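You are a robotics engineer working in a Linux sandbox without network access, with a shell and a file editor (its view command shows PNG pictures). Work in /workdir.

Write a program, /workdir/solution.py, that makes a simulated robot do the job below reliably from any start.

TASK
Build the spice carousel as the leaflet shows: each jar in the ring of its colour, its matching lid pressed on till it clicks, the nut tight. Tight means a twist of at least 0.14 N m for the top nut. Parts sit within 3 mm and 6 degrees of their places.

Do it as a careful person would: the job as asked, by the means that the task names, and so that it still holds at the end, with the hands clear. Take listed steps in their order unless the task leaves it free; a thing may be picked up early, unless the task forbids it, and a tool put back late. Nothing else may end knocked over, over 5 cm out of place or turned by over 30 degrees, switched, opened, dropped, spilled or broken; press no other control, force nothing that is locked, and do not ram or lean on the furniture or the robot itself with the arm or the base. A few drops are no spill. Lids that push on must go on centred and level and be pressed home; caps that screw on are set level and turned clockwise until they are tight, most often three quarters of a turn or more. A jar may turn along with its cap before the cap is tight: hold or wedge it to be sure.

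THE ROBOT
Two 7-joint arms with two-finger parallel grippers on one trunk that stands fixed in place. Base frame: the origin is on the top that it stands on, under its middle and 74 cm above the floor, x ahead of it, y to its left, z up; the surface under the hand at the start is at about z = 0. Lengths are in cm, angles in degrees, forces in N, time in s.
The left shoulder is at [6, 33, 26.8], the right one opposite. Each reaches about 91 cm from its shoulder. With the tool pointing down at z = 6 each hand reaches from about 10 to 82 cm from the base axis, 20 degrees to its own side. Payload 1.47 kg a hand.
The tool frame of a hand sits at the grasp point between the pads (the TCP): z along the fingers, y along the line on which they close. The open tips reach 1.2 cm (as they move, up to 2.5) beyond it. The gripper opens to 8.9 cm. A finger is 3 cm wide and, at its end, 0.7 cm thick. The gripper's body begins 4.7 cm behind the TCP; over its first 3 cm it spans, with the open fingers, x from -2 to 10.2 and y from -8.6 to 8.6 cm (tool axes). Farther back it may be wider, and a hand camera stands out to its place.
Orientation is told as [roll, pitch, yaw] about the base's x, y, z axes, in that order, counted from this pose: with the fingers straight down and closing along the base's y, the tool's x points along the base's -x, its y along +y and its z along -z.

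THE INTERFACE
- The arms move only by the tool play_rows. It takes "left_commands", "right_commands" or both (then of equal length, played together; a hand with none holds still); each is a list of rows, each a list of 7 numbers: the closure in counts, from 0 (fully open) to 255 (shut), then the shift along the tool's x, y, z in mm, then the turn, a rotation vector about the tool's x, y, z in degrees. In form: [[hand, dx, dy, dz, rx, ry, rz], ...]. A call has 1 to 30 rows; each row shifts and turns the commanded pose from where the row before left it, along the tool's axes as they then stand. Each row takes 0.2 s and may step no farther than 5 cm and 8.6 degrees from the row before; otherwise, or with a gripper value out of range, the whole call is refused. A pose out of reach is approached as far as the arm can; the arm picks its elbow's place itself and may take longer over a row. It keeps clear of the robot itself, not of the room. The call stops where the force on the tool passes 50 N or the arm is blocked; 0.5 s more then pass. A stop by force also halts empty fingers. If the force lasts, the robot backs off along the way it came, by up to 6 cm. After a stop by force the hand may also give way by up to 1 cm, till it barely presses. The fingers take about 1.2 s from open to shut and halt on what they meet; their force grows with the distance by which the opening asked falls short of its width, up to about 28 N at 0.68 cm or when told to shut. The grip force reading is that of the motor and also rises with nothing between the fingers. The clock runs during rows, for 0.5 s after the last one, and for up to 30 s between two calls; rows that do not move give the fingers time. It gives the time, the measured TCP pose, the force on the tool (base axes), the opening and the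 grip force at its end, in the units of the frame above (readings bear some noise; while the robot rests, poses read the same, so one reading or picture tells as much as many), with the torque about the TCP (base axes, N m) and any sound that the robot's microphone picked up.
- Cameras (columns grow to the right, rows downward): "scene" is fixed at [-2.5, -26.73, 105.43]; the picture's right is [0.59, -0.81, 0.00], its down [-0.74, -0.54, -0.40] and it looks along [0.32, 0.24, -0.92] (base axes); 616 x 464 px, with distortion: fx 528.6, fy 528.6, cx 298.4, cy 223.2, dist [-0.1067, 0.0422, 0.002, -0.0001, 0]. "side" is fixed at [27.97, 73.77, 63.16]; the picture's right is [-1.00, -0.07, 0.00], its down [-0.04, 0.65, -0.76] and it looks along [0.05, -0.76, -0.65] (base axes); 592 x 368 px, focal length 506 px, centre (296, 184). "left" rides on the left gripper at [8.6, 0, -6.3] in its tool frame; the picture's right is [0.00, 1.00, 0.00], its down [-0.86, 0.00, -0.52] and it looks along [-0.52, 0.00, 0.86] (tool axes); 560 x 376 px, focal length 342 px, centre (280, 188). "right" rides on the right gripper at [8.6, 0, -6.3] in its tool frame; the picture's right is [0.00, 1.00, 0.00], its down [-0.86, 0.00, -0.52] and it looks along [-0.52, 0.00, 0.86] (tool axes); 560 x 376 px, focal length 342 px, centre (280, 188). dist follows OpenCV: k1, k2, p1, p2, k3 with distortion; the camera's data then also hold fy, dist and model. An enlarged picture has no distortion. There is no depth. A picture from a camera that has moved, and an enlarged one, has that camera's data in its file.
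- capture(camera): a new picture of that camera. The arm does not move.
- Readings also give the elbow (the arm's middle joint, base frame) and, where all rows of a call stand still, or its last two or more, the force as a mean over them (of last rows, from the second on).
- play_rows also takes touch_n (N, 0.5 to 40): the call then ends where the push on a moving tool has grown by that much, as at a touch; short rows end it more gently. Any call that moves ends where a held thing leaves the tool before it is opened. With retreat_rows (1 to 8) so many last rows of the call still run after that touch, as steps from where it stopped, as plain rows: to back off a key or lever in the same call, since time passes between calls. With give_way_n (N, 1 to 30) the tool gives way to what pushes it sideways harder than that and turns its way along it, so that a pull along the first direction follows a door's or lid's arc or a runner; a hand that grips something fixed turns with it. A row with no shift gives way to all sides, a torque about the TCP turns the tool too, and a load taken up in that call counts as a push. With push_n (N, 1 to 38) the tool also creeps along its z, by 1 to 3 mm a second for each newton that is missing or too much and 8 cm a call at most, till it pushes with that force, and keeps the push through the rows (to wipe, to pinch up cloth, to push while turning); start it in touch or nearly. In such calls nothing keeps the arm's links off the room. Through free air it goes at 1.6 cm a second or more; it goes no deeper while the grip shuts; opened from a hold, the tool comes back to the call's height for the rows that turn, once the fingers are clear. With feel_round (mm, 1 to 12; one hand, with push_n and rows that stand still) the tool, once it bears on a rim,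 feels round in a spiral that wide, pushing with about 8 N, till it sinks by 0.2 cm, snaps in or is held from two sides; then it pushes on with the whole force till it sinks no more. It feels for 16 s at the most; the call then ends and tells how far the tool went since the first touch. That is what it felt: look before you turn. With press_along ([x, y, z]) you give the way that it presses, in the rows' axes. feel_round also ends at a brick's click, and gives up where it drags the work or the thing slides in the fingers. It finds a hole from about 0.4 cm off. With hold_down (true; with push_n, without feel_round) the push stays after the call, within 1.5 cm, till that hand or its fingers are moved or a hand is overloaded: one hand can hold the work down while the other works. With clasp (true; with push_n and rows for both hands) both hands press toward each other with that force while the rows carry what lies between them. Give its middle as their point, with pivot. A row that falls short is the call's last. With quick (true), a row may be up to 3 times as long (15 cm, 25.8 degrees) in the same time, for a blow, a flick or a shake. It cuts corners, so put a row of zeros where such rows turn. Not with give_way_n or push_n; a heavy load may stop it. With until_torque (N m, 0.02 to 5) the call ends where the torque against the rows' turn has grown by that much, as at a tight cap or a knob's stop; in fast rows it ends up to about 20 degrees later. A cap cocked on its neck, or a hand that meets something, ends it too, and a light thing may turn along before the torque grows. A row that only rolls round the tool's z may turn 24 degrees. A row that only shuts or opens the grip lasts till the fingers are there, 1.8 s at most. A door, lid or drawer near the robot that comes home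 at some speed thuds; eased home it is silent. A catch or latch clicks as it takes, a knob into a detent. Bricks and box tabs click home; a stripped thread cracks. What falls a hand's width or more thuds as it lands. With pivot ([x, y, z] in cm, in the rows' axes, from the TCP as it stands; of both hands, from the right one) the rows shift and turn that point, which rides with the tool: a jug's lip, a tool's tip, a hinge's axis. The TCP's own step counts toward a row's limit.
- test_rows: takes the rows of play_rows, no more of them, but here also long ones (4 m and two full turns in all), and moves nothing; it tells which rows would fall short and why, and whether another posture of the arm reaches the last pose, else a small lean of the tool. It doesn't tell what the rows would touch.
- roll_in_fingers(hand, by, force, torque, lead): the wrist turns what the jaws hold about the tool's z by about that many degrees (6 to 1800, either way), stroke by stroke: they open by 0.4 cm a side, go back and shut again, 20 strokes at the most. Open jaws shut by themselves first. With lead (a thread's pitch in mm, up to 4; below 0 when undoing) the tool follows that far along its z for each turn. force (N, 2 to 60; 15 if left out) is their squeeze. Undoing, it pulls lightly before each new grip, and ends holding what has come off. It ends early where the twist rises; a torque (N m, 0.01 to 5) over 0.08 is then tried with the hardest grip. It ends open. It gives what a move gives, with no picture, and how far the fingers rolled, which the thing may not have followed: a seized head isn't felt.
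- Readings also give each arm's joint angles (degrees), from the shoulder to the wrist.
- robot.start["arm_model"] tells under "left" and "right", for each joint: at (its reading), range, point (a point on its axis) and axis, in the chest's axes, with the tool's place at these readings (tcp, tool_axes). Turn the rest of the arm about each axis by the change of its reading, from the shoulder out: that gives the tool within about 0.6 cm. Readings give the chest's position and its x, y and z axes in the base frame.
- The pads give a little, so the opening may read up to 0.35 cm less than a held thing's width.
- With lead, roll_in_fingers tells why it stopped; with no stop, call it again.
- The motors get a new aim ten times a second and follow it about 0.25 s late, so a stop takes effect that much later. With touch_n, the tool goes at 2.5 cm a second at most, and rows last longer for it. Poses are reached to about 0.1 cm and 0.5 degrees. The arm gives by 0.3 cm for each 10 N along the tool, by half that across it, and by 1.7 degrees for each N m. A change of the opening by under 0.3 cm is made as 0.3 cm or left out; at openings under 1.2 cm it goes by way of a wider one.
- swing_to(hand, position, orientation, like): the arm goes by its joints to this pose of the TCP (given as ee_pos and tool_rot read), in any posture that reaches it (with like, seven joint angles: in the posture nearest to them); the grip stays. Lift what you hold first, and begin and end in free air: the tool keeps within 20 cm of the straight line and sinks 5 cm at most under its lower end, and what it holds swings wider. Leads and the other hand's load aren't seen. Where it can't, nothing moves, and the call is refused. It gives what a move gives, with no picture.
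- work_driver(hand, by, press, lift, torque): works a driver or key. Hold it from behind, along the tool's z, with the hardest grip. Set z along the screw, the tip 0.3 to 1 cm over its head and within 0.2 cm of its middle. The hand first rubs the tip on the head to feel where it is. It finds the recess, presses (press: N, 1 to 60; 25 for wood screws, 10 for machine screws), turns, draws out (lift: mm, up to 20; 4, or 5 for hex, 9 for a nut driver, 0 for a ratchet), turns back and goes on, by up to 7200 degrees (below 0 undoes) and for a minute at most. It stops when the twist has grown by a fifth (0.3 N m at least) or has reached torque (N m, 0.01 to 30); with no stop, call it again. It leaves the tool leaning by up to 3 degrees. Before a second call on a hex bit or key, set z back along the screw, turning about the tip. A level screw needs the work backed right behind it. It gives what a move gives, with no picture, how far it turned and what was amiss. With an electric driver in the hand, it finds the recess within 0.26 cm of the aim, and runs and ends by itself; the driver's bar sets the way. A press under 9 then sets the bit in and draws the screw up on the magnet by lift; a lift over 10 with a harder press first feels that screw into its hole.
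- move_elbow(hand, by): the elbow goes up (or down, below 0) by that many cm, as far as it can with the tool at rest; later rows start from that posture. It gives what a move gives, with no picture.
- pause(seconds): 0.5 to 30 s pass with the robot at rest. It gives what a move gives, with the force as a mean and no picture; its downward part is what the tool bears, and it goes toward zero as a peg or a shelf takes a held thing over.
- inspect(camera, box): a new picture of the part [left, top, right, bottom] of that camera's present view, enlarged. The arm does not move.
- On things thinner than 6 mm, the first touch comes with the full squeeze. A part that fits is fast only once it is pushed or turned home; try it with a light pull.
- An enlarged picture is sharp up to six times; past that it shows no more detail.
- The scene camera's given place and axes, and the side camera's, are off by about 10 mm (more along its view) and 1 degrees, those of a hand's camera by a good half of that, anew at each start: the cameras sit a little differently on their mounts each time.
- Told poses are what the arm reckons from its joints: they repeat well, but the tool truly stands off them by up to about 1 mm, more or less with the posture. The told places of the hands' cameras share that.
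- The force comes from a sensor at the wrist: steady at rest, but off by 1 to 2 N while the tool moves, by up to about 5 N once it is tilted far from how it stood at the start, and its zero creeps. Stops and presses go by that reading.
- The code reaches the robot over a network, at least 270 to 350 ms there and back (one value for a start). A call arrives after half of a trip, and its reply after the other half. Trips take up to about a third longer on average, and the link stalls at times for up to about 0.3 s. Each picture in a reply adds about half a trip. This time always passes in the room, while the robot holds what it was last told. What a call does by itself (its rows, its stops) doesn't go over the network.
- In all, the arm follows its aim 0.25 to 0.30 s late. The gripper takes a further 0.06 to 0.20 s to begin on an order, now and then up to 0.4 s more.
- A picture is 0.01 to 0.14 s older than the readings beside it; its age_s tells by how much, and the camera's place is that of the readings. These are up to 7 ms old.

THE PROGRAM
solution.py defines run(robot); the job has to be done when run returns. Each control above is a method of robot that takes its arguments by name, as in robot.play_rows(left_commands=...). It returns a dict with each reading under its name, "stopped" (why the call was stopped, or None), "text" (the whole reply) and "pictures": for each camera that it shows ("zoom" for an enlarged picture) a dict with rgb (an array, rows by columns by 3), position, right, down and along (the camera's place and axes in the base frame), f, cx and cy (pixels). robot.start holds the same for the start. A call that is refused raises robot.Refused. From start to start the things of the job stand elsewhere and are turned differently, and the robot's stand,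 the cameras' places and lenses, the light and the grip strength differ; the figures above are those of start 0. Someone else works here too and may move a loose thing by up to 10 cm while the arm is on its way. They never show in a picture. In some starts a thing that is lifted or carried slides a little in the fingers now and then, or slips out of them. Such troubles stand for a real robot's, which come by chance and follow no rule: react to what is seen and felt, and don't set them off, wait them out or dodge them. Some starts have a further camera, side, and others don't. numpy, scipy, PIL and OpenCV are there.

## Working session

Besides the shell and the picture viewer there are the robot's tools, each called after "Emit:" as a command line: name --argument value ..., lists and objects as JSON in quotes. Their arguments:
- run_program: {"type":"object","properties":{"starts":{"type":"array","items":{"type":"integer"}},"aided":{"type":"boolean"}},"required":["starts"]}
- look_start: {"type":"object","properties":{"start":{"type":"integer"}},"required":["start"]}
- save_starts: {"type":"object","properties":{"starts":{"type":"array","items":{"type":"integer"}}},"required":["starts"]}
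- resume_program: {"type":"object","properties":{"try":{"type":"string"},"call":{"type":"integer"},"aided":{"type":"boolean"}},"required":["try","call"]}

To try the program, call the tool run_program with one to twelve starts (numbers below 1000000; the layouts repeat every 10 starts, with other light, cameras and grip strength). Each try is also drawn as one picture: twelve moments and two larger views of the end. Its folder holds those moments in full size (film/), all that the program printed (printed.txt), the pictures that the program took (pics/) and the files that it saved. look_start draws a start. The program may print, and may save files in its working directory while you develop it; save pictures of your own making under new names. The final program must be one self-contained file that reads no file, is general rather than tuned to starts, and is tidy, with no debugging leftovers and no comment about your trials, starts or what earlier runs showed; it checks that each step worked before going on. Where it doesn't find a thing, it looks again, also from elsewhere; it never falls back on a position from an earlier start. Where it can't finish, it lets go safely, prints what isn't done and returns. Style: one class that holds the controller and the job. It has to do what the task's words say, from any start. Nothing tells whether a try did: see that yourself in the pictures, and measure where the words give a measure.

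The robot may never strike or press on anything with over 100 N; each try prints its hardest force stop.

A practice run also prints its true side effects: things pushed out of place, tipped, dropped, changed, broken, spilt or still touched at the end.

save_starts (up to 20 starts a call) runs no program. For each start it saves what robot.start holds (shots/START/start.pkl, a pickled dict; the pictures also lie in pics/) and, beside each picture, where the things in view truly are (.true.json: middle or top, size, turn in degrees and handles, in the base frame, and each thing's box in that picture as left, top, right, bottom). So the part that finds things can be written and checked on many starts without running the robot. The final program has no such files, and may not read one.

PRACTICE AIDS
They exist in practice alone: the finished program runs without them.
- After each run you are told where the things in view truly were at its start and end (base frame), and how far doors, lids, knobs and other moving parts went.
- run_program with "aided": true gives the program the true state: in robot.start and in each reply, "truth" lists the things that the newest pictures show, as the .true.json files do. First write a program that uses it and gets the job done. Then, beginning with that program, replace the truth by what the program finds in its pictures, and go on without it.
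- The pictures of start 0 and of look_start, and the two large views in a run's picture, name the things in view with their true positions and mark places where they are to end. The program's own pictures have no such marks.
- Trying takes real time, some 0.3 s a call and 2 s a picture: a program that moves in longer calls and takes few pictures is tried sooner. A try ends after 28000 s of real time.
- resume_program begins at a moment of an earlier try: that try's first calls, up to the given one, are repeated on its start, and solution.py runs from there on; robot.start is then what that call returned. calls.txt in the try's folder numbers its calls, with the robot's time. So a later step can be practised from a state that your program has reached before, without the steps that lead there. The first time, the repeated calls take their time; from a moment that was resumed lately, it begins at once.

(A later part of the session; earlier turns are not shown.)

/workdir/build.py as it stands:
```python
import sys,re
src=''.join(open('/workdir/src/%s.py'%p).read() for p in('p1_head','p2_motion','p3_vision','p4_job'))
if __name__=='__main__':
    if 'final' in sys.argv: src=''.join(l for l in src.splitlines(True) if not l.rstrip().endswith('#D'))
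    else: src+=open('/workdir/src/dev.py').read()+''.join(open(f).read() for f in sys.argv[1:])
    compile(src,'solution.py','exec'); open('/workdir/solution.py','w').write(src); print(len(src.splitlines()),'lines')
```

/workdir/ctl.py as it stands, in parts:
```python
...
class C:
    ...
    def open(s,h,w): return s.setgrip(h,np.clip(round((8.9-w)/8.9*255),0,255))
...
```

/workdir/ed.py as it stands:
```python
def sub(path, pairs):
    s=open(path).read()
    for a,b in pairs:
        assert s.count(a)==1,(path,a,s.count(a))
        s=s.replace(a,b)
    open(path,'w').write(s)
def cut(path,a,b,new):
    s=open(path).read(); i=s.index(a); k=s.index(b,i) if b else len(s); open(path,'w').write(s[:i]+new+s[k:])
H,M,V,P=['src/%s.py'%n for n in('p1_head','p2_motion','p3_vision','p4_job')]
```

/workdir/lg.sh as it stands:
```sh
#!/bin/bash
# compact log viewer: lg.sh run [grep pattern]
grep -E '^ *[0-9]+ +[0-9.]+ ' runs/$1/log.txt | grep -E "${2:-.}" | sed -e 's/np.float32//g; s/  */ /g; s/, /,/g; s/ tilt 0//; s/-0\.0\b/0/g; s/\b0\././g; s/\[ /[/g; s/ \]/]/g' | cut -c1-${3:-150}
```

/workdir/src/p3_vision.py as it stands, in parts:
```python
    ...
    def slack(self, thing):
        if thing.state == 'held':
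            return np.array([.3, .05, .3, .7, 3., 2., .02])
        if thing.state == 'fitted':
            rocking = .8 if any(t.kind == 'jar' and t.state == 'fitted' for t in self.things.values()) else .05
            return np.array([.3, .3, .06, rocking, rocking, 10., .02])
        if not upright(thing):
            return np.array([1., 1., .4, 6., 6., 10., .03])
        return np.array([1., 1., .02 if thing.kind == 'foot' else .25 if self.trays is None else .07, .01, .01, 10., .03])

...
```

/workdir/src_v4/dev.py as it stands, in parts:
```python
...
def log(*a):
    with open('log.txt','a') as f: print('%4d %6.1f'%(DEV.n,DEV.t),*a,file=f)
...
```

```bash
cd /workdir; ./lg.sh 022_start45 'PICK|TROUBLE|spot|fallen|lower|feel|held' 140 | awk '$1>105 && $1<290' | head -34; for r in 41 43 44 45 46 48 20 22; do echo -n "$r: "; awk '{for(i=1;i<=NF;i++) if($i=="J"){v=$(i+3)+0; if(v<0)v=-v; if(v>m)m=v}} /swing_to/{s++} END{print "maxJ3",m,"swings",s}' runs/022_start$r/moves.txt; done; grep -h 'press [34]' runs/022*/log.txt | cut -c1-100
```

```text
 109 220.9 TROUBLE TEST DROP of sleeve
 116 228.5 fallen sleeve ((.87),array([29.6,-37.5,.3]))
 131 249.9 PICK sleeve right 0 -124 rise .0 cost 4.3 [32.12 -34.07 1.6]
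 141 272.0 spot [16. -4. .] 57 -64 cost 3.3
 142 273.6 >> ['stopped in row 3 (right hand): the held thing left the tool; the commanded pose is now the measured one']
 142 273.6 TROUBLE the sleeve slipped out of the fingers
 150 282.8 fallen sleeve ((.88),array([29.7,-38.1,.4]))
 165 303.4 PICK sleeve right 0 -125 rise .0 cost 4.2 [32.08 -34.55 1.65]
 175 324.9 spot [16. -4. .] 57 -64 cost 3.3
 179 338.5 held sleeve m .93 off [5.42 -.01 1.49] d [-.04 -.01 .21] lean [25.1,-51.5] op 2.48 err [.0,.01,-.09] tilt 90
 184 349.4 PICK sleeve right 57 -64 rise .0 cost 1.9 [13.61 1.03 1.14]
 195 371.7 spot [16. -4. .] -32 -154 cost 2.6
 199 386.0 held sleeve m 1.00 off [2.3 .02 6.45] d [.16 .02 .06] lean [-.3,-.1] op 2.51 err [.0,.07,.04] tilt 179
 204 397.0 PICK sleeve right 0 -154 rise .0 cost .6 [16.07 -3.91 .]
 216 417.0 held sleeve m .92 off [-.12 .01 8.48] d [-.11 .01 .2] lean [-2.0,-1.3] op 2.51 err [-.19,-.12,-.28] tilt 180
 218 419.2 held sleeve m .97 off [-.11 .02 8.43] d [.01 .01 -.05] lean [.4,.3] op 2.51 err [-.1,-.15,-.23] tilt 178
 221 427.5 lower False [37.96 -8.51 14.03] [-.6 -.4 -.1]
 222 429.1 lower True [37.89 -8.55 12.84] [-2. -1.2 .3]
 223 430.3 lower True [37.89 -8.55 12.84] [-1.7 -1.1 .5]
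 224 431.6 lower True [37.88 -8.53 12.79] [-1.3 -1.2 .]
 225 433.0 lower True [37.84 -8.54 12.78] [-2.6 -1.9 .7]
 226 434.4 lower True [37.83 -8.56 12.78] [-2.2 -1.5 .9]
 227 435.9 lower True [37.83 -8.59 12.69] [-3.3 -2.2 1.5]
 228 437.5 lower True [38.02 -8.5 12.68] [.1 .1 -.2]
 228 437.5 TROUBLE the sleeve would not go into its place
 231 441.4 spot [17.5 -1. .] -2 -155 cost 1.3
 234 449.1 held sleeve m .99 off [-.29 -. 8.01] d [-.17 -.03 -.42] lean [2.5,1.7] op 2.51 err [.15,.05,.0] tilt 178
 253 476.7 PICK sleeve right 0 -185 rise .0 cost .2 [17.51 -.99 .]
 265 500.0 held sleeve m .92 off [. .02 8.14] d [-.02 .02 -.09] lean [1.1,.6] op 2.51 err [.15,-.01,.07] tilt 179
 267 502.1 held sleeve m .93 off [-.01 .02 8.16] d [-.02 -. .01] lean [-.2,.0] op 2.51 err [.13,.01,.01] tilt 179
 270 510.4 lower False [37.88 -8.52 14.02] [. -.4 .1]
 271 514.5 lower True [37.95 -8.52 6.81] [-.3 -.7 .8]
 275 517.2 PICK nut right 0 -185 rise .0 cost .3 [21.62 -48.65 .46]
 287 544.3 held nut m .96 off [.06 -.05 3.23] d [.09 -.05 -.07] lean [1.4,.3] op 3.56 err [.3,.06,.09]
41: maxJ3 89 swings 1
43: maxJ3 158 swings 7
44: maxJ3 80 swings 1
45: maxJ3 148 swings 7
46: maxJ3 93 swings 
48: maxJ3 123 swings 3
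20: maxJ3 124 swings 1
22: maxJ3 127 swings 1
 757 1569.2   press 30 True [33.87 -8.22 14.43] [-3.8  2.5 28.7]
 752 1545.1   press 30 True [47.62 -8.23 14.36] [-0.9  4.3 29.9]
```

```bash
cd /workdir; cat > e12.py <<'E'
from ed import *
sub(V,[("            return np.array([.3, .05, .3, .7, 3., 2., .02])\n","            return np.array([.3, .05, .3, .2, .5, 2., .02] if thing.kind == 'sleeve' else [.3, .05, .3, .7, 3., 2., .02])\n")])
E
python3 e12.py; python3 build.py src/drop.py
```

```text
1513 lines
```

Emit:
run_program --starts '[41,43,44,45,46,27,28,22]' --aided true

```text
start 41: the program ran to its end; ended at 1163 s after 680 calls; force stops 0; side effects: none; picture: runs/023_start41/film.png
truly, at the start (base frame, cm): carousel foot middle [34.9, -15.0, 8.4], turned 111.0 degrees; thrust washer middle [7.6, -44.8, 0.5], turned -179.0 degrees; spice turntable middle [36.4, -43.0, 2.4], turned -90.0 degrees; bamboo sleeve middle [19.2, -41.7, 4.6], turned -106.0 degrees; cayenne jar middle [36.4, 2.1, 4.4], turned -90.0 degrees; mace jar middle [28.8, 9.7, 4.4], turned -90.0 degrees; turmeric jar middle [44.0, 2.1, 4.4], turned -90.0 degrees; thyme jar middle [20.7, 12.7, 4.4], turned 156.0 degrees; poppy jar middle [28.8, 2.1, 4.4], turned -90.0 degrees; sumac jar middle [44.0, 9.7, 4.4], turned -90.0 degrees; nigella jar middle [9.9, 11.2, 4.0], turned 5.0 degrees; sesame jar middle [36.4, 9.7, 4.4], turned -90.0 degrees; top nut middle [20.4, -50.5, 2.2], turned -90.0 degrees; red jar lid middle [28.8, 17.3, 1.2], turned -90.0 degrees; orange jar lid middle [44.0, 24.9, 1.2], turned -90.0 degrees; yellow jar lid middle [36.4, 17.3, 1.2], turned -90.0 degrees
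truly, at the end (base frame, cm): carousel foot middle [34.9, -15.0, 8.4], turned 111.0 degrees; thrust washer middle [34.9, -15.1, 2.3], turned -118.0 degrees; spice turntable middle [34.9, -15.0, 4.8], turned -90.0 degrees; bamboo sleeve middle [16.2, -10.1, 4.2], turned 142.0 degrees; cayenne jar middle [26.7, -15.0, 7.6], turned -87.0 degrees; mace jar middle [28.8, 9.7, 4.4], turned -90.0 degrees; turmeric jar middle [44.0, 2.1, 4.4], turned -90.0 degrees; thyme jar middle [22.1, 6.7, 4.4], turned 156.0 degrees; poppy jar middle [28.8, 2.1, 4.4], turned -90.0 degrees; sumac jar middle [45.3, 8.3, 4.4], turned -75.0 degrees; nigella jar middle [43.3, 36.7, 4.0], turned 49.0 degrees; sesame jar middle [36.4, 9.7, 4.4], turned -90.0 degrees; top nut middle [20.4, -50.5, 2.2], turned -90.0 degrees; red jar lid middle [28.8, 17.3, 1.2], turned -90.0 degrees; orange jar lid middle [44.0, 24.9, 1.2], turned -90.0 degrees; yellow jar lid middle [32.7, 36.8, 0.8], turned -71.0 degrees

start 43: the program ran to its end; ended at 1469 s after 770 calls; force stops 0; side effects: none; picture: runs/023_start43/film.png
truly, at the start (base frame, cm): carousel foot middle [39.1, -1.8, 8.4], turned -59.0 degrees; thrust washer middle [23.4, -30.8, 0.9], turned -164.0 degrees; spice turntable middle [40.0, -32.8, 2.4], turned -92.0 degrees; bamboo sleeve middle [13.8, -21.0, 4.2], turned -137.0 degrees; cayenne jar middle [41.4, 17.1, 4.4], turned -90.0 degrees; mace jar middle [33.8, 24.7, 4.4], turned -90.0 degrees; turmeric jar middle [50.1, 17.8, 4.4], turned 171.0 degrees; thyme jar middle [25.9, 19.6, 4.4], turned 120.0 degrees; poppy jar middle [33.8, 17.1, 4.4], turned -90.0 degrees; sumac jar middle [49.0, 24.7, 4.4], turned -90.0 degrees; nigella jar middle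 [16.0, 17.9, 4.0], turned 111.0 degrees; sesame jar middle [42.8, 25.2, 4.4], turned -75.0 degrees; top nut middle [23.7, -39.6, 2.2], turned -92.0 degrees; red jar lid middle [33.8, 32.3, 1.2], turned -90.0 degrees; orange jar lid middle [49.0, 39.9, 1.2], turned -90.0 degrees; yellow jar lid middle [41.4, 32.3, 1.2], turned -90.0 degrees
truly, at the end (base frame, cm): carousel foot middle [39.1, -1.8, 8.4], turned -59.0 degrees; thrust washer middle [39.1, -1.8, 2.3], turned 178.0 degrees; spice turntable middle [39.2, -1.8, 4.8], turned -134.0 degrees; bamboo sleeve middle [13.8, -21.0, 4.2], turned -137.0 degrees; cayenne jar middle [33.3, 4.0, 7.6], turned -103.0 degrees; mace jar middle [33.8, 24.7, 4.4], turned -90.0 degrees; turmeric jar middle [21.5, 0.2, 2.1], turned -154.0 degrees; thyme jar middle [17.5, -1.3, 4.0], turned 102.0 degrees; poppy jar middle [33.8, 17.1, 4.4], turned -90.0 degrees; sumac jar middle [41.4, 36.4, 4.4], turned -99.0 degrees; nigella jar middle [26.5, 19.8, 4.4], turned 110.0 degrees; sesame jar middle [42.8, 25.3, 4.4], turned -75.0 degrees; top nut middle [23.7, -39.6, 2.2], turned -92.0 degrees; red jar lid middle [33.8, 32.3, 1.2], turned -90.0 degrees; orange jar lid middle [20.3, -8.6, 0.8], turned -99.0 degrees; yellow jar lid middle [23.4, 8.0, 0.8], turned -170.0 degrees

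start 44: the program ran to its end; ended at 808 s after 665 calls; force stops 0; side effects: none; picture: runs/023_start44/film.png
truly, at the start (base frame, cm): carousel foot middle [41.4, -14.3, 8.4], turned 84.0 degrees; thrust washer middle [23.2, -33.9, 0.9], turned -67.0 degrees; spice turntable middle [40.0, -37.5, 2.4], turned -88.0 degrees; bamboo sleeve middle [16.0, -34.3, 4.2], turned 135.0 degrees; cayenne jar middle [41.4, 7.1, 4.4], turned -90.0 degrees; mace jar middle [31.7, 0.6, 4.0], turned 3.0 degrees; turmeric jar middle [49.0, 7.1, 4.4], turned -90.0 degrees; thyme jar middle [10.8, 4.8, 4.0], turned 125.0 degrees; poppy jar middle [35.4, 11.0, 4.4], turned -173.0 degrees; sumac jar middle [49.0, 14.7, 4.4], turned -90.0 degrees; nigella jar middle [11.0, 12.6, 4.0], turned 39.0 degrees; sesame jar middle [41.4, 14.7, 4.4], turned -90.0 degrees; top nut middle [24.2, -45.5, 2.2], turned -88.0 degrees; red jar lid middle [33.8, 22.3, 1.2], turned -90.0 degrees; orange jar lid middle [49.0, 29.9, 1.2], turned -90.0 degrees; yellow jar lid middle [41.4, 22.3, 1.2], turned -90.0 degrees
truly, at the end (base frame, cm): carousel foot middle [41.4, -14.3, 8.4], turned 84.0 degrees; thrust washer middle [41.4, -14.3, 2.3], turned -110.0 degrees; spice turntable middle [41.4, -14.4, 4.8], turned -87.0 degrees; bamboo sleeve middle [22.1, -11.5, 4.2], turned -152.0 degrees; cayenne jar middle [33.1, -14.8, 7.6], turned -89.0 degrees; mace jar middle [31.7, 0.6, 4.0], turned 3.0 degrees; turmeric jar middle [49.0, 7.1, 4.4], turned -90.0 degrees; thyme jar middle [10.8, 4.8, 4.0], turned 125.0 degrees; poppy jar middle [35.4, 11.0, 4.4], turned -174.0 degrees; sumac jar middle [49.0, 14.7, 4.4], turned -90.0 degrees; nigella jar middle [11.0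, 12.6, 4.0], turned 39.0 degrees; sesame jar middle [41.4, 14.7, 4.4], turned -90.0 degrees; top nut middle [24.2, -45.5, 2.2], turned -88.0 degrees; red jar lid middle [33.8, 22.3, 1.2], turned -90.0 degrees; orange jar lid middle [18.9, -2.3, 0.8], turned -107.0 degrees; yellow jar lid middle [41.4, 22.3, 1.2], turned -90.0 degrees

start 45: the program ran to its end; ended at 1215 s after 641 calls; force stops 0; side effects: none; picture: runs/023_start45/film.png
truly, at the start (base frame, cm): carousel foot middle [37.8, -8.6, 8.4], turned 170.0 degrees; thrust washer middle [22.5, -32.9, 0.9], turned -92.0 degrees; spice turntable middle [37.8, -41.8, 2.4], turned -92.0 degrees; bamboo sleeve middle [21.7, -39.6, 4.6], turned -81.0 degrees; cayenne jar middle [41.4, 7.1, 4.4], turned -90.0 degrees; mace jar middle [33.0, 15.8, 4.4], turned -155.0 degrees; turmeric jar middle [49.1, 5.5, 4.4], turned -87.0 degrees; thyme jar middle [25.9, 6.4, 4.4], turned 1.0 degrees; poppy jar middle [32.2, 7.6, 4.4], turned 178.0 degrees; sumac jar middle [48.8, 12.0, 4.4], turned -26.0 degrees; nigella jar middle [17.7, 17.7, 4.0], turned -95.0 degrees; sesame jar middle [41.4, 14.7, 4.4], turned -90.0 degrees; top nut middle [21.5, -48.6, 2.2], turned -92.0 degrees; red jar lid middle [33.8, 22.3, 1.2], turned -90.0 degrees; orange jar lid middle [49.0, 29.9, 1.2], turned -90.0 degrees; yellow jar lid middle [42.4, 22.2, 1.2], turned 125.0 degrees
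truly, at the end (base frame, cm): carousel foot middle [37.7, -8.6, 8.4], turned 170.0 degrees; spice turntable middle [37.8, -8.6, 4.8], turned -93.0 degrees; bamboo sleeve middle [32.7, -15.5, 1.3], turned 63.0 degrees; cayenne jar middle [29.5, -8.2, 7.6], turned -84.0 degrees; mace jar middle [33.1, 15.8, 4.4], turned -155.0 degrees; turmeric jar middle [49.2, 5.5, 4.4], turned -87.0 degrees; thyme jar middle [26.0, 6.5, 4.4], turned 1.0 degrees; poppy jar middle [18.9, -1.0, 4.0], turned 152.0 degrees; sumac jar middle [48.9, 12.0, 4.4], turned -26.0 degrees; nigella jar middle [17.7, 17.7, 4.0], turned -95.0 degrees; sesame jar middle [41.5, 14.7, 4.4], turned -90.0 degrees; top nut middle [21.4, -48.6, 2.2], turned -93.0 degrees; red jar lid middle [33.9, 22.3, 1.2], turned -90.0 degrees; orange jar lid middle [32.4, -35.4, 1.2], turned -48.0 degrees; yellow jar lid middle [29.6, 39.7, 0.8], turned 112.0 degrees; green jar lid middle [26.3, 30.0, 1.2], turned -90.0 degrees

start 46: the program ran to its end; ended at 1159 s after 627 calls; force stops 0; side effects: none; picture: runs/023_start46/film.png
truly, at the start (base frame, cm): carousel foot middle [41.8, -14.2, 8.4], turned -176.0 degrees; thrust washer middle [16.1, -26.7, 0.5], turned -52.0 degrees; spice turntable middle [41.4, -38.0, 2.4], turned -90.0 degrees; bamboo sleeve middle [15.1, -40.3, 4.2], turned -13.0 degrees; cayenne jar middle [43.0, 0.4, 4.0], turned 72.0 degrees; mace jar middle [28.3, 0.5, 4.0], turned 49.0 degrees; turmeric jar middle [49.0, 7.1, 4.4], turned -90.0 degrees; thyme jar middle [30.0, 21.4, 4.4], turned 83.0 degrees; poppy jar middle [32.8, 14.5, 4.4], turned 51.0 degrees; sumac jar middle [49.0, 14.7, 4.4], turned -90.0 degrees; nigella jar middle [15.7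, 8.1, 4.0], turned -29.0 degrees; sesame jar middle [40.0, 9.1, 4.4], turned 101.0 degrees; top nut middle [25.4, -45.5, 2.2], turned -90.0 degrees; red jar lid middle [37.0, 23.1, 1.2], turned 1.0 degrees; orange jar lid middle [49.0, 29.9, 1.2], turned -90.0 degrees; yellow jar lid middle [42.2, 15.7, 1.2], turned -86.0 degrees
truly, at the end (base frame, cm): carousel foot middle [41.8, -14.2, 8.4], turned -176.0 degrees; spice turntable middle [41.9, -14.2, 4.8], turned -88.0 degrees; bamboo sleeve middle [15.1, -40.3, 4.2], turned -13.0 degrees; cayenne jar middle [33.5, -14.5, 7.6], turned 74.0 degrees; mace jar middle [28.3, 0.5, 4.0], turned 49.0 degrees; turmeric jar middle [53.3, 6.0, 4.6], turned -83.0 degrees; thyme jar middle [20.5, -6.9, 4.0], turned 95.0 degrees; poppy jar middle [32.8, 14.5, 4.4], turned 51.0 degrees; sumac jar middle [32.7, -32.4, 4.4], turned 89.0 degrees; nigella jar middle [15.7, 8.1, 4.0], turned -29.0 degrees; sesame jar middle [43.0, 10.9, 4.4], turned 93.0 degrees; top nut middle [25.4, -45.5, 2.2], turned -90.0 degrees; red jar lid middle [37.0, 23.1, 1.2], turned 1.0 degrees; orange jar lid middle [23.6, -16.0, 0.8], turned -83.0 degrees; yellow jar lid middle [28.1, 21.5, 1.2], turned -159.0 degrees; green jar lid middle [26.2, 29.9, 1.2], turned -90.0 degrees

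start 27: the program ran to its end; ended at 1313 s after 701 calls; force stops 0; side effects: sc sumac lid on the floor; picture: runs/023_start27/film.png
truly, at the start (base frame, cm): carousel foot middle [32.2, -10.3, 8.4], turned 124.0 degrees; thrust washer middle [25.2, -33.5, 0.9], turned 77.0 degrees; spice turntable middle [41.4, -38.0, 2.4], turned -90.0 degrees; bamboo sleeve middle [14.7, -28.1, 4.2], turned 140.0 degrees; cayenne jar middle [41.4, 7.1, 4.4], turned -90.0 degrees; mace jar middle [33.8, 14.7, 4.4], turned -90.0 degrees; turmeric jar middle [49.0, 7.1, 4.4], turned -90.0 degrees; thyme jar middle [25.9, 22.3, 4.4], turned 47.0 degrees; poppy jar middle [34.5, 5.6, 4.4], turned -152.0 degrees; sumac jar middle [49.0, 14.7, 4.4], turned -90.0 degrees; nigella jar middle [12.1, 5.3, 4.0], turned 57.0 degrees; sesame jar middle [41.4, 14.7, 4.4], turned -90.0 degrees; top nut middle [25.4, -45.5, 2.2], turned -90.0 degrees; red jar lid middle [33.8, 22.3, 1.2], turned -90.0 degrees; orange jar lid middle [49.0, 29.9, 1.2], turned -90.0 degrees; yellow jar lid middle [41.4, 22.3, 1.2], turned -90.0 degrees
truly, at the end (base frame, cm): carousel foot middle [32.2, -10.3, 8.4], turned 124.0 degrees; thrust washer middle [32.2, -10.3, 2.3], turned 80.0 degrees; spice turntable middle [32.2, -10.3, 4.8], turned -92.0 degrees; bamboo sleeve middle [14.7, -28.1, 4.2], turned 140.0 degrees; cayenne jar middle [24.0, -10.0, 7.6], turned -94.0 degrees; mace jar middle [29.5, 13.9, 4.4], turned -83.0 degrees; turmeric jar middle [49.0, 7.1, 4.4], turned -90.0 degrees; thyme jar middle [16.0, -2.8, 4.0], turned 35.0 degrees; poppy jar middle [34.5, 5.6, 4.4], turned -152.0 degrees; sumac jar middle [49.0, 14.7, 4.4], turned -90.0 degrees;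 nigella jar middle [12.1, 5.3, 4.0], turned 57.0 degrees; sesame jar middle [41.5, 14.8, 4.4], turned -91.0 degrees; top nut middle [25.4, -45.5, 2.2], turned -90.0 degrees; red jar lid middle [33.8, 22.3, 1.2], turned -90.0 degrees; orange jar lid middle [38.5, 39.4, 0.8], turned -94.0 degrees; yellow jar lid middle [41.4, 22.3, 1.2], turned -90.0 degrees

start 28: the program ran to its end; ended at 1278 s after 628 calls; force stops 0; side effects: none; picture: runs/023_start28/film.png
truly, at the start (base frame, cm): carousel foot middle [34.8, -13.8, 8.4], turned 57.0 degrees; thrust washer middle [25.3, -31.4, 0.9], turned -89.0 degrees; spice turntable middle [41.1, -39.3, 2.4], turned -89.0 degrees; bamboo sleeve middle [24.4, -42.6, 4.6], turned 174.0 degrees; cayenne jar middle [41.4, 7.1, 4.4], turned -90.0 degrees; mace jar middle [35.3, 13.5, 4.4], turned 18.0 degrees; turmeric jar middle [38.2, 0.5, 4.0], turned -163.0 degrees; thyme jar middle [28.4, 15.3, 4.4], turned 88.0 degrees; poppy jar middle [33.8, 7.1, 4.4], turned -90.0 degrees; sumac jar middle [49.0, 14.7, 4.4], turned -90.0 degrees; nigella jar middle [15.0, 7.2, 4.0], turned -121.0 degrees; sesame jar middle [41.4, 14.7, 4.4], turned -90.0 degrees; top nut middle [25.2, -47.1, 2.2], turned -89.0 degrees; red jar lid middle [37.9, 23.9, 1.2], turned 91.0 degrees; orange jar lid middle [49.0, 29.9, 1.2], turned -90.0 degrees; yellow jar lid middle [47.1, 21.5, 1.2], turned -124.0 degrees
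truly, at the end (base frame, cm): carousel foot middle [34.8, -13.8, 8.4], turned 57.0 degrees; thrust washer middle [34.9, -13.8, 2.3], turned -95.0 degrees; spice turntable middle [34.8, -13.8, 4.8], turned -88.0 degrees; bamboo sleeve middle [16.2, -8.5, 4.2], turned -152.0 degrees; cayenne jar middle [26.5, -14.2, 7.6], turned -90.0 degrees; mace jar middle [38.4, 17.1, 4.4], turned -136.0 degrees; turmeric jar middle [38.2, 0.5, 4.0], turned -163.0 degrees; thyme jar middle [42.9, 8.0, 4.4], turned 78.0 degrees; poppy jar middle [33.8, 7.1, 4.4], turned -90.0 degrees; sumac jar middle [49.0, 14.7, 4.4], turned -90.0 degrees; nigella jar middle [14.9, 7.2, 4.0], turned -121.0 degrees; sesame jar middle [29.5, 21.5, 4.4], turned -89.0 degrees; top nut middle [25.2, -47.1, 2.2], turned -89.0 degrees; red jar lid middle [37.8, 27.9, 1.2], turned 85.0 degrees; orange jar lid middle [49.0, 29.9, 1.2], turned -90.0 degrees; yellow jar lid middle [19.3, 54.4, 2.3], turned 150.0 degrees

start 22: the program ran to its end; ended at 1290 s after 697 calls; force stops 0; side effects: none; picture: runs/023_start22/film.png
truly, at the start (base frame, cm): carousel foot middle [36.2, -11.8, 8.4], turned 98.0 degrees; thrust washer middle [18.3, -32.5, 0.9], turned -96.0 degrees; spice turntable middle [32.9, -42.3, 2.4], turned -96.0 degrees; bamboo sleeve middle [17.0, -40.6, 4.6], turned -96.0 degrees; cayenne jar middle [36.4, 7.1, 4.4], turned -90.0 degrees; mace jar middle [28.8, 14.7, 4.4], turned -90.0 degrees; turmeric jar middle [42.8, 0.3, 4.0], turned 64.0 degrees; thyme jar middle [12.8, 9.2, 4.0], turned 36.0 degrees; poppy jar middle [28.8, 7.1, 4.4], turned -90.0 degrees; sumac jar middle [44.0, 14.7, 4.4], turned -90.0 degrees; nigella jar middle [21.4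, 10.6, 4.4], turned -19.0 degrees; sesame jar middle [37.1, 13.6, 4.4], turned 125.0 degrees; top nut middle [16.2, -48.0, 2.2], turned -96.0 degrees; red jar lid middle [28.8, 22.3, 1.2], turned -90.0 degrees; orange jar lid middle [44.0, 29.9, 1.2], turned -90.0 degrees; yellow jar lid middle [35.3, 22.9, 1.2], turned -157.0 degrees
truly, at the end (base frame, cm): carousel foot middle [36.2, -11.8, 8.4], turned 98.0 degrees; thrust washer middle [36.3, -11.7, 2.3], turned -84.0 degrees; spice turntable middle [36.2, -11.8, 4.8], turned -95.0 degrees; bamboo sleeve middle [17.0, -40.6, 4.6], turned -96.0 degrees; cayenne jar middle [28.0, -11.0, 7.6], turned -88.0 degrees; mace jar middle [28.4, 13.6, 4.4], turned -86.0 degrees; turmeric jar middle [16.0, -10.1, 4.0], turned 63.0 degrees; thyme jar middle [12.8, 9.2, 4.0], turned 36.0 degrees; poppy jar middle [29.7, 39.9, 4.0], turned -141.0 degrees; sumac jar middle [43.6, 14.2, 4.4], turned -86.0 degrees; nigella jar middle [21.0, 9.3, 4.4], turned -16.0 degrees; sesame jar middle [36.6, 12.6, 4.4], turned 130.0 degrees; top nut middle [16.2, -48.0, 2.2], turned -96.0 degrees; red jar lid middle [28.0, 19.4, 1.2], turned -87.0 degrees; orange jar lid middle [19.8, -4.4, 0.8], turned -113.0 degrees; yellow jar lid middle [34.4, 21.8, 1.2], turned -155.0 degrees
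```

```bash
cd /workdir; cat > ts.py <<'E'
import sys,re,glob
for f in sorted(glob.glob('runs/%s_start*/log.txt'%sys.argv[1])):
    print(f[5:-8]); cur=None
    for l in open(f):
        w=l.split()
        if 'TEST DROP' in l: cur=[w[0]+' '+' '.join(w[6:])+':']
        elif cur is None: continue
        elif 'TEST OK' in l or 'TEST FAIL' in l or w[2:3]==['END']:
            out=[]
            for c in cur:
                if out and out[-1][0]==c: out[-1][1]+=1
                else: out.append([c,1])
            print('  ',' '.join(c+('*%d'%k if k>1 else '') for c,k in out)[:330],w[3] if w[2]=='TEST' else 'END'); cur=None
        elif w[2:3]==['PICK']:
            m=re.search(r'PICK (.*?) (left|right) \w+ ?(across|lengthwise)? \S+ (\S+)',l); cur.append(('' if m[1] in cur[0] else m[1]+'/')+(m[3] or 'p')[0]+m[4])
        elif w[2:3]==['TROUBLE']: cur.append('!'+re.sub(r'the \w+( jar| lid)? ','',' '.join(w[3:]))[:22].replace(' ','_'))
        elif w[2:3]==['upturned']: cur.append('UP')
        elif w[2:3]==['fallen']: cur.append('f')
E
python3 ts.py 023
```

```text
023_start22
   148 orange lid: p0 OK
   205 green lid: f*15 FAIL
   358 blue jar: f l0 a57 !has_been_moved l0*2 !is_not_where_it_was l0 a-30 FAIL
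   578 black lid: UP p-33 !is_not_where_it_was p-33 !is_not_where_it_was p-33 a0 !is_not_where_it_was FAIL
023_start27
   130 green lid: f UP p-33 !met_something_on_its_w a0 a-30 p0 OK
   283 white lid: p0 OK
   342 green jar: p0 OK
   399 orange jar: p0 OK
   456 orange lid: p0 OK
   512 black lid: p0 OK
   569 purple lid: f*15 FAIL
023_start28
   133 sleeve: p0 OK
   188 blue lid: p0 OK
   277 green jar: f white jar/p0 a-30 !met_something_on_its_w p0 !has_been_moved p0 OK
   427 orange jar: f a0 a-30 p0 OK
   531 yellow lid: UP p-33 !met_something_on_its_w END
023_start41
   149 green lid: f*15 FAIL
   298 sleeve: f a-30 !a_pose_was_out_of_reac p0 OK
   391 yellow lid: p0 OK
   447 purple jar: !play_rows_was_refused:*11 FAIL
   525 black jar: p0 OK
   611 green jar: p0 OK
023_start43
   154 green lid: p0 OK
   206 orange lid: p0 OK
   258 black lid: p0 OK
   311 purple lid: UP p-33 a-30 p0 OK
   408 green jar: p0 OK
   461 yellow lid: p0 OK
   513 purple jar: p0 OK
   566 black jar: p0 OK
   619 yellow jar: f l0*5 !met_something_beside_j l0 !met_something_beside_j l0 !met_something_beside_j FAIL
023_start44
   151 orange lid: p0 OK
   210 sleeve: f a0 a-30 p0 OK
   302 white lid: p0 !there_is_no_room_or_re END
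023_start45
   132 black lid: p0 OK
   188 blue jar: p0 OK
   248 sleeve: f a-30*2 p0 !is_not_where_it_was f l-33 !missed_the_sleeve l-20 !met_something_beside_t FAIL
   385 orange lid: UP p57 !met_something_beside_l p57 !met_something_beside_l p-33 a-30 p0 OK
   541 blue jar: p0 OK
   596 yellow lid: p0 OK
023_start46
   132 green jar: p0 OK
   192 yellow jar: f*15 FAIL
   362 orange lid: p0 OK
   418 purple jar: f a0 a-30 p0 OK
   525 yellow lid: p0 OK
   581 white jar: p0 OK
```

```bash
cd /workdir; ls; wc -l src/*.py; cat lg.sh; cat build.py
```

```text
build.py
cov.py
ctl.py
e1.py
e10.py
e11.py
e12.py
e2.py
e3.py
e4.py
e5.py
e6.py
e7.py
e8.py
e9.py
ed.py
geo.py
k0.npy
lg.sh
m1.py
m2.py
mont.py
mv.sh
off.py
pics
pr.sh
runs
shots
sn.py
solution.py
src
src_v1
src_v2
src_v3
src_v4
st.py
start0
t1.py
t10.py
t11.py
t12.py
t13.py
t14.py
t15.py
t16.py
t17.py
t18.py
t19.py
t2.py
t20.py
t21.py
t22.py
t23.py
t24.py
t25.py
t26.py
t27.py
t28.py
t3.py
t30.py
t31.py
t32.py
t33.py
t34.py
t35.py
t36.py
t37.py
t38.py
t4.py
t5.py
t6.py
t7.py
t8.py
t9.py
ts.py
view
   26 src/air.py
   49 src/collect.py
   59 src/dev.py
   28 src/drop.py
  256 src/p1_head.py
  223 src/p2_motion.py
  399 src/p3_vision.py
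  548 src/p4_job.py
   25 src/reach.py
  133 src/vis.py
 1746 total
#!/bin/bash
# compact log viewer: lg.sh run [grep pattern]
grep -E '^ *[0-9]+ +[0-9.]+ ' runs/$1/log.txt | grep -E "${2:-.}" | sed -e 's/np.float32//g; s/  */ /g; s/, /,/g; s/ tilt 0//; s/-0\.0\b/0/g; s/\b0\././g; s/\[ /[/g; s/ \]/]/g' | cut -c1-${3:-150}
import sys,re
src=''.join(open('/workdir/src/%s.py'%p).read() for p in('p1_head','p2_motion','p3_vision','p4_job'))
if __name__=='__main__':
    if 'final' in sys.argv: src=''.join(l for l in src.splitlines(True) if not l.rstrip().endswith('#D'))
    else: src+=open('/workdir/src/dev.py').read()+''.join(open(f).read() for f in sys.argv[1:])
    compile(src,'solution.py','exec'); open('/workdir/solution.py','w').write(src); print(len(src.splitlines()),'lines')
```

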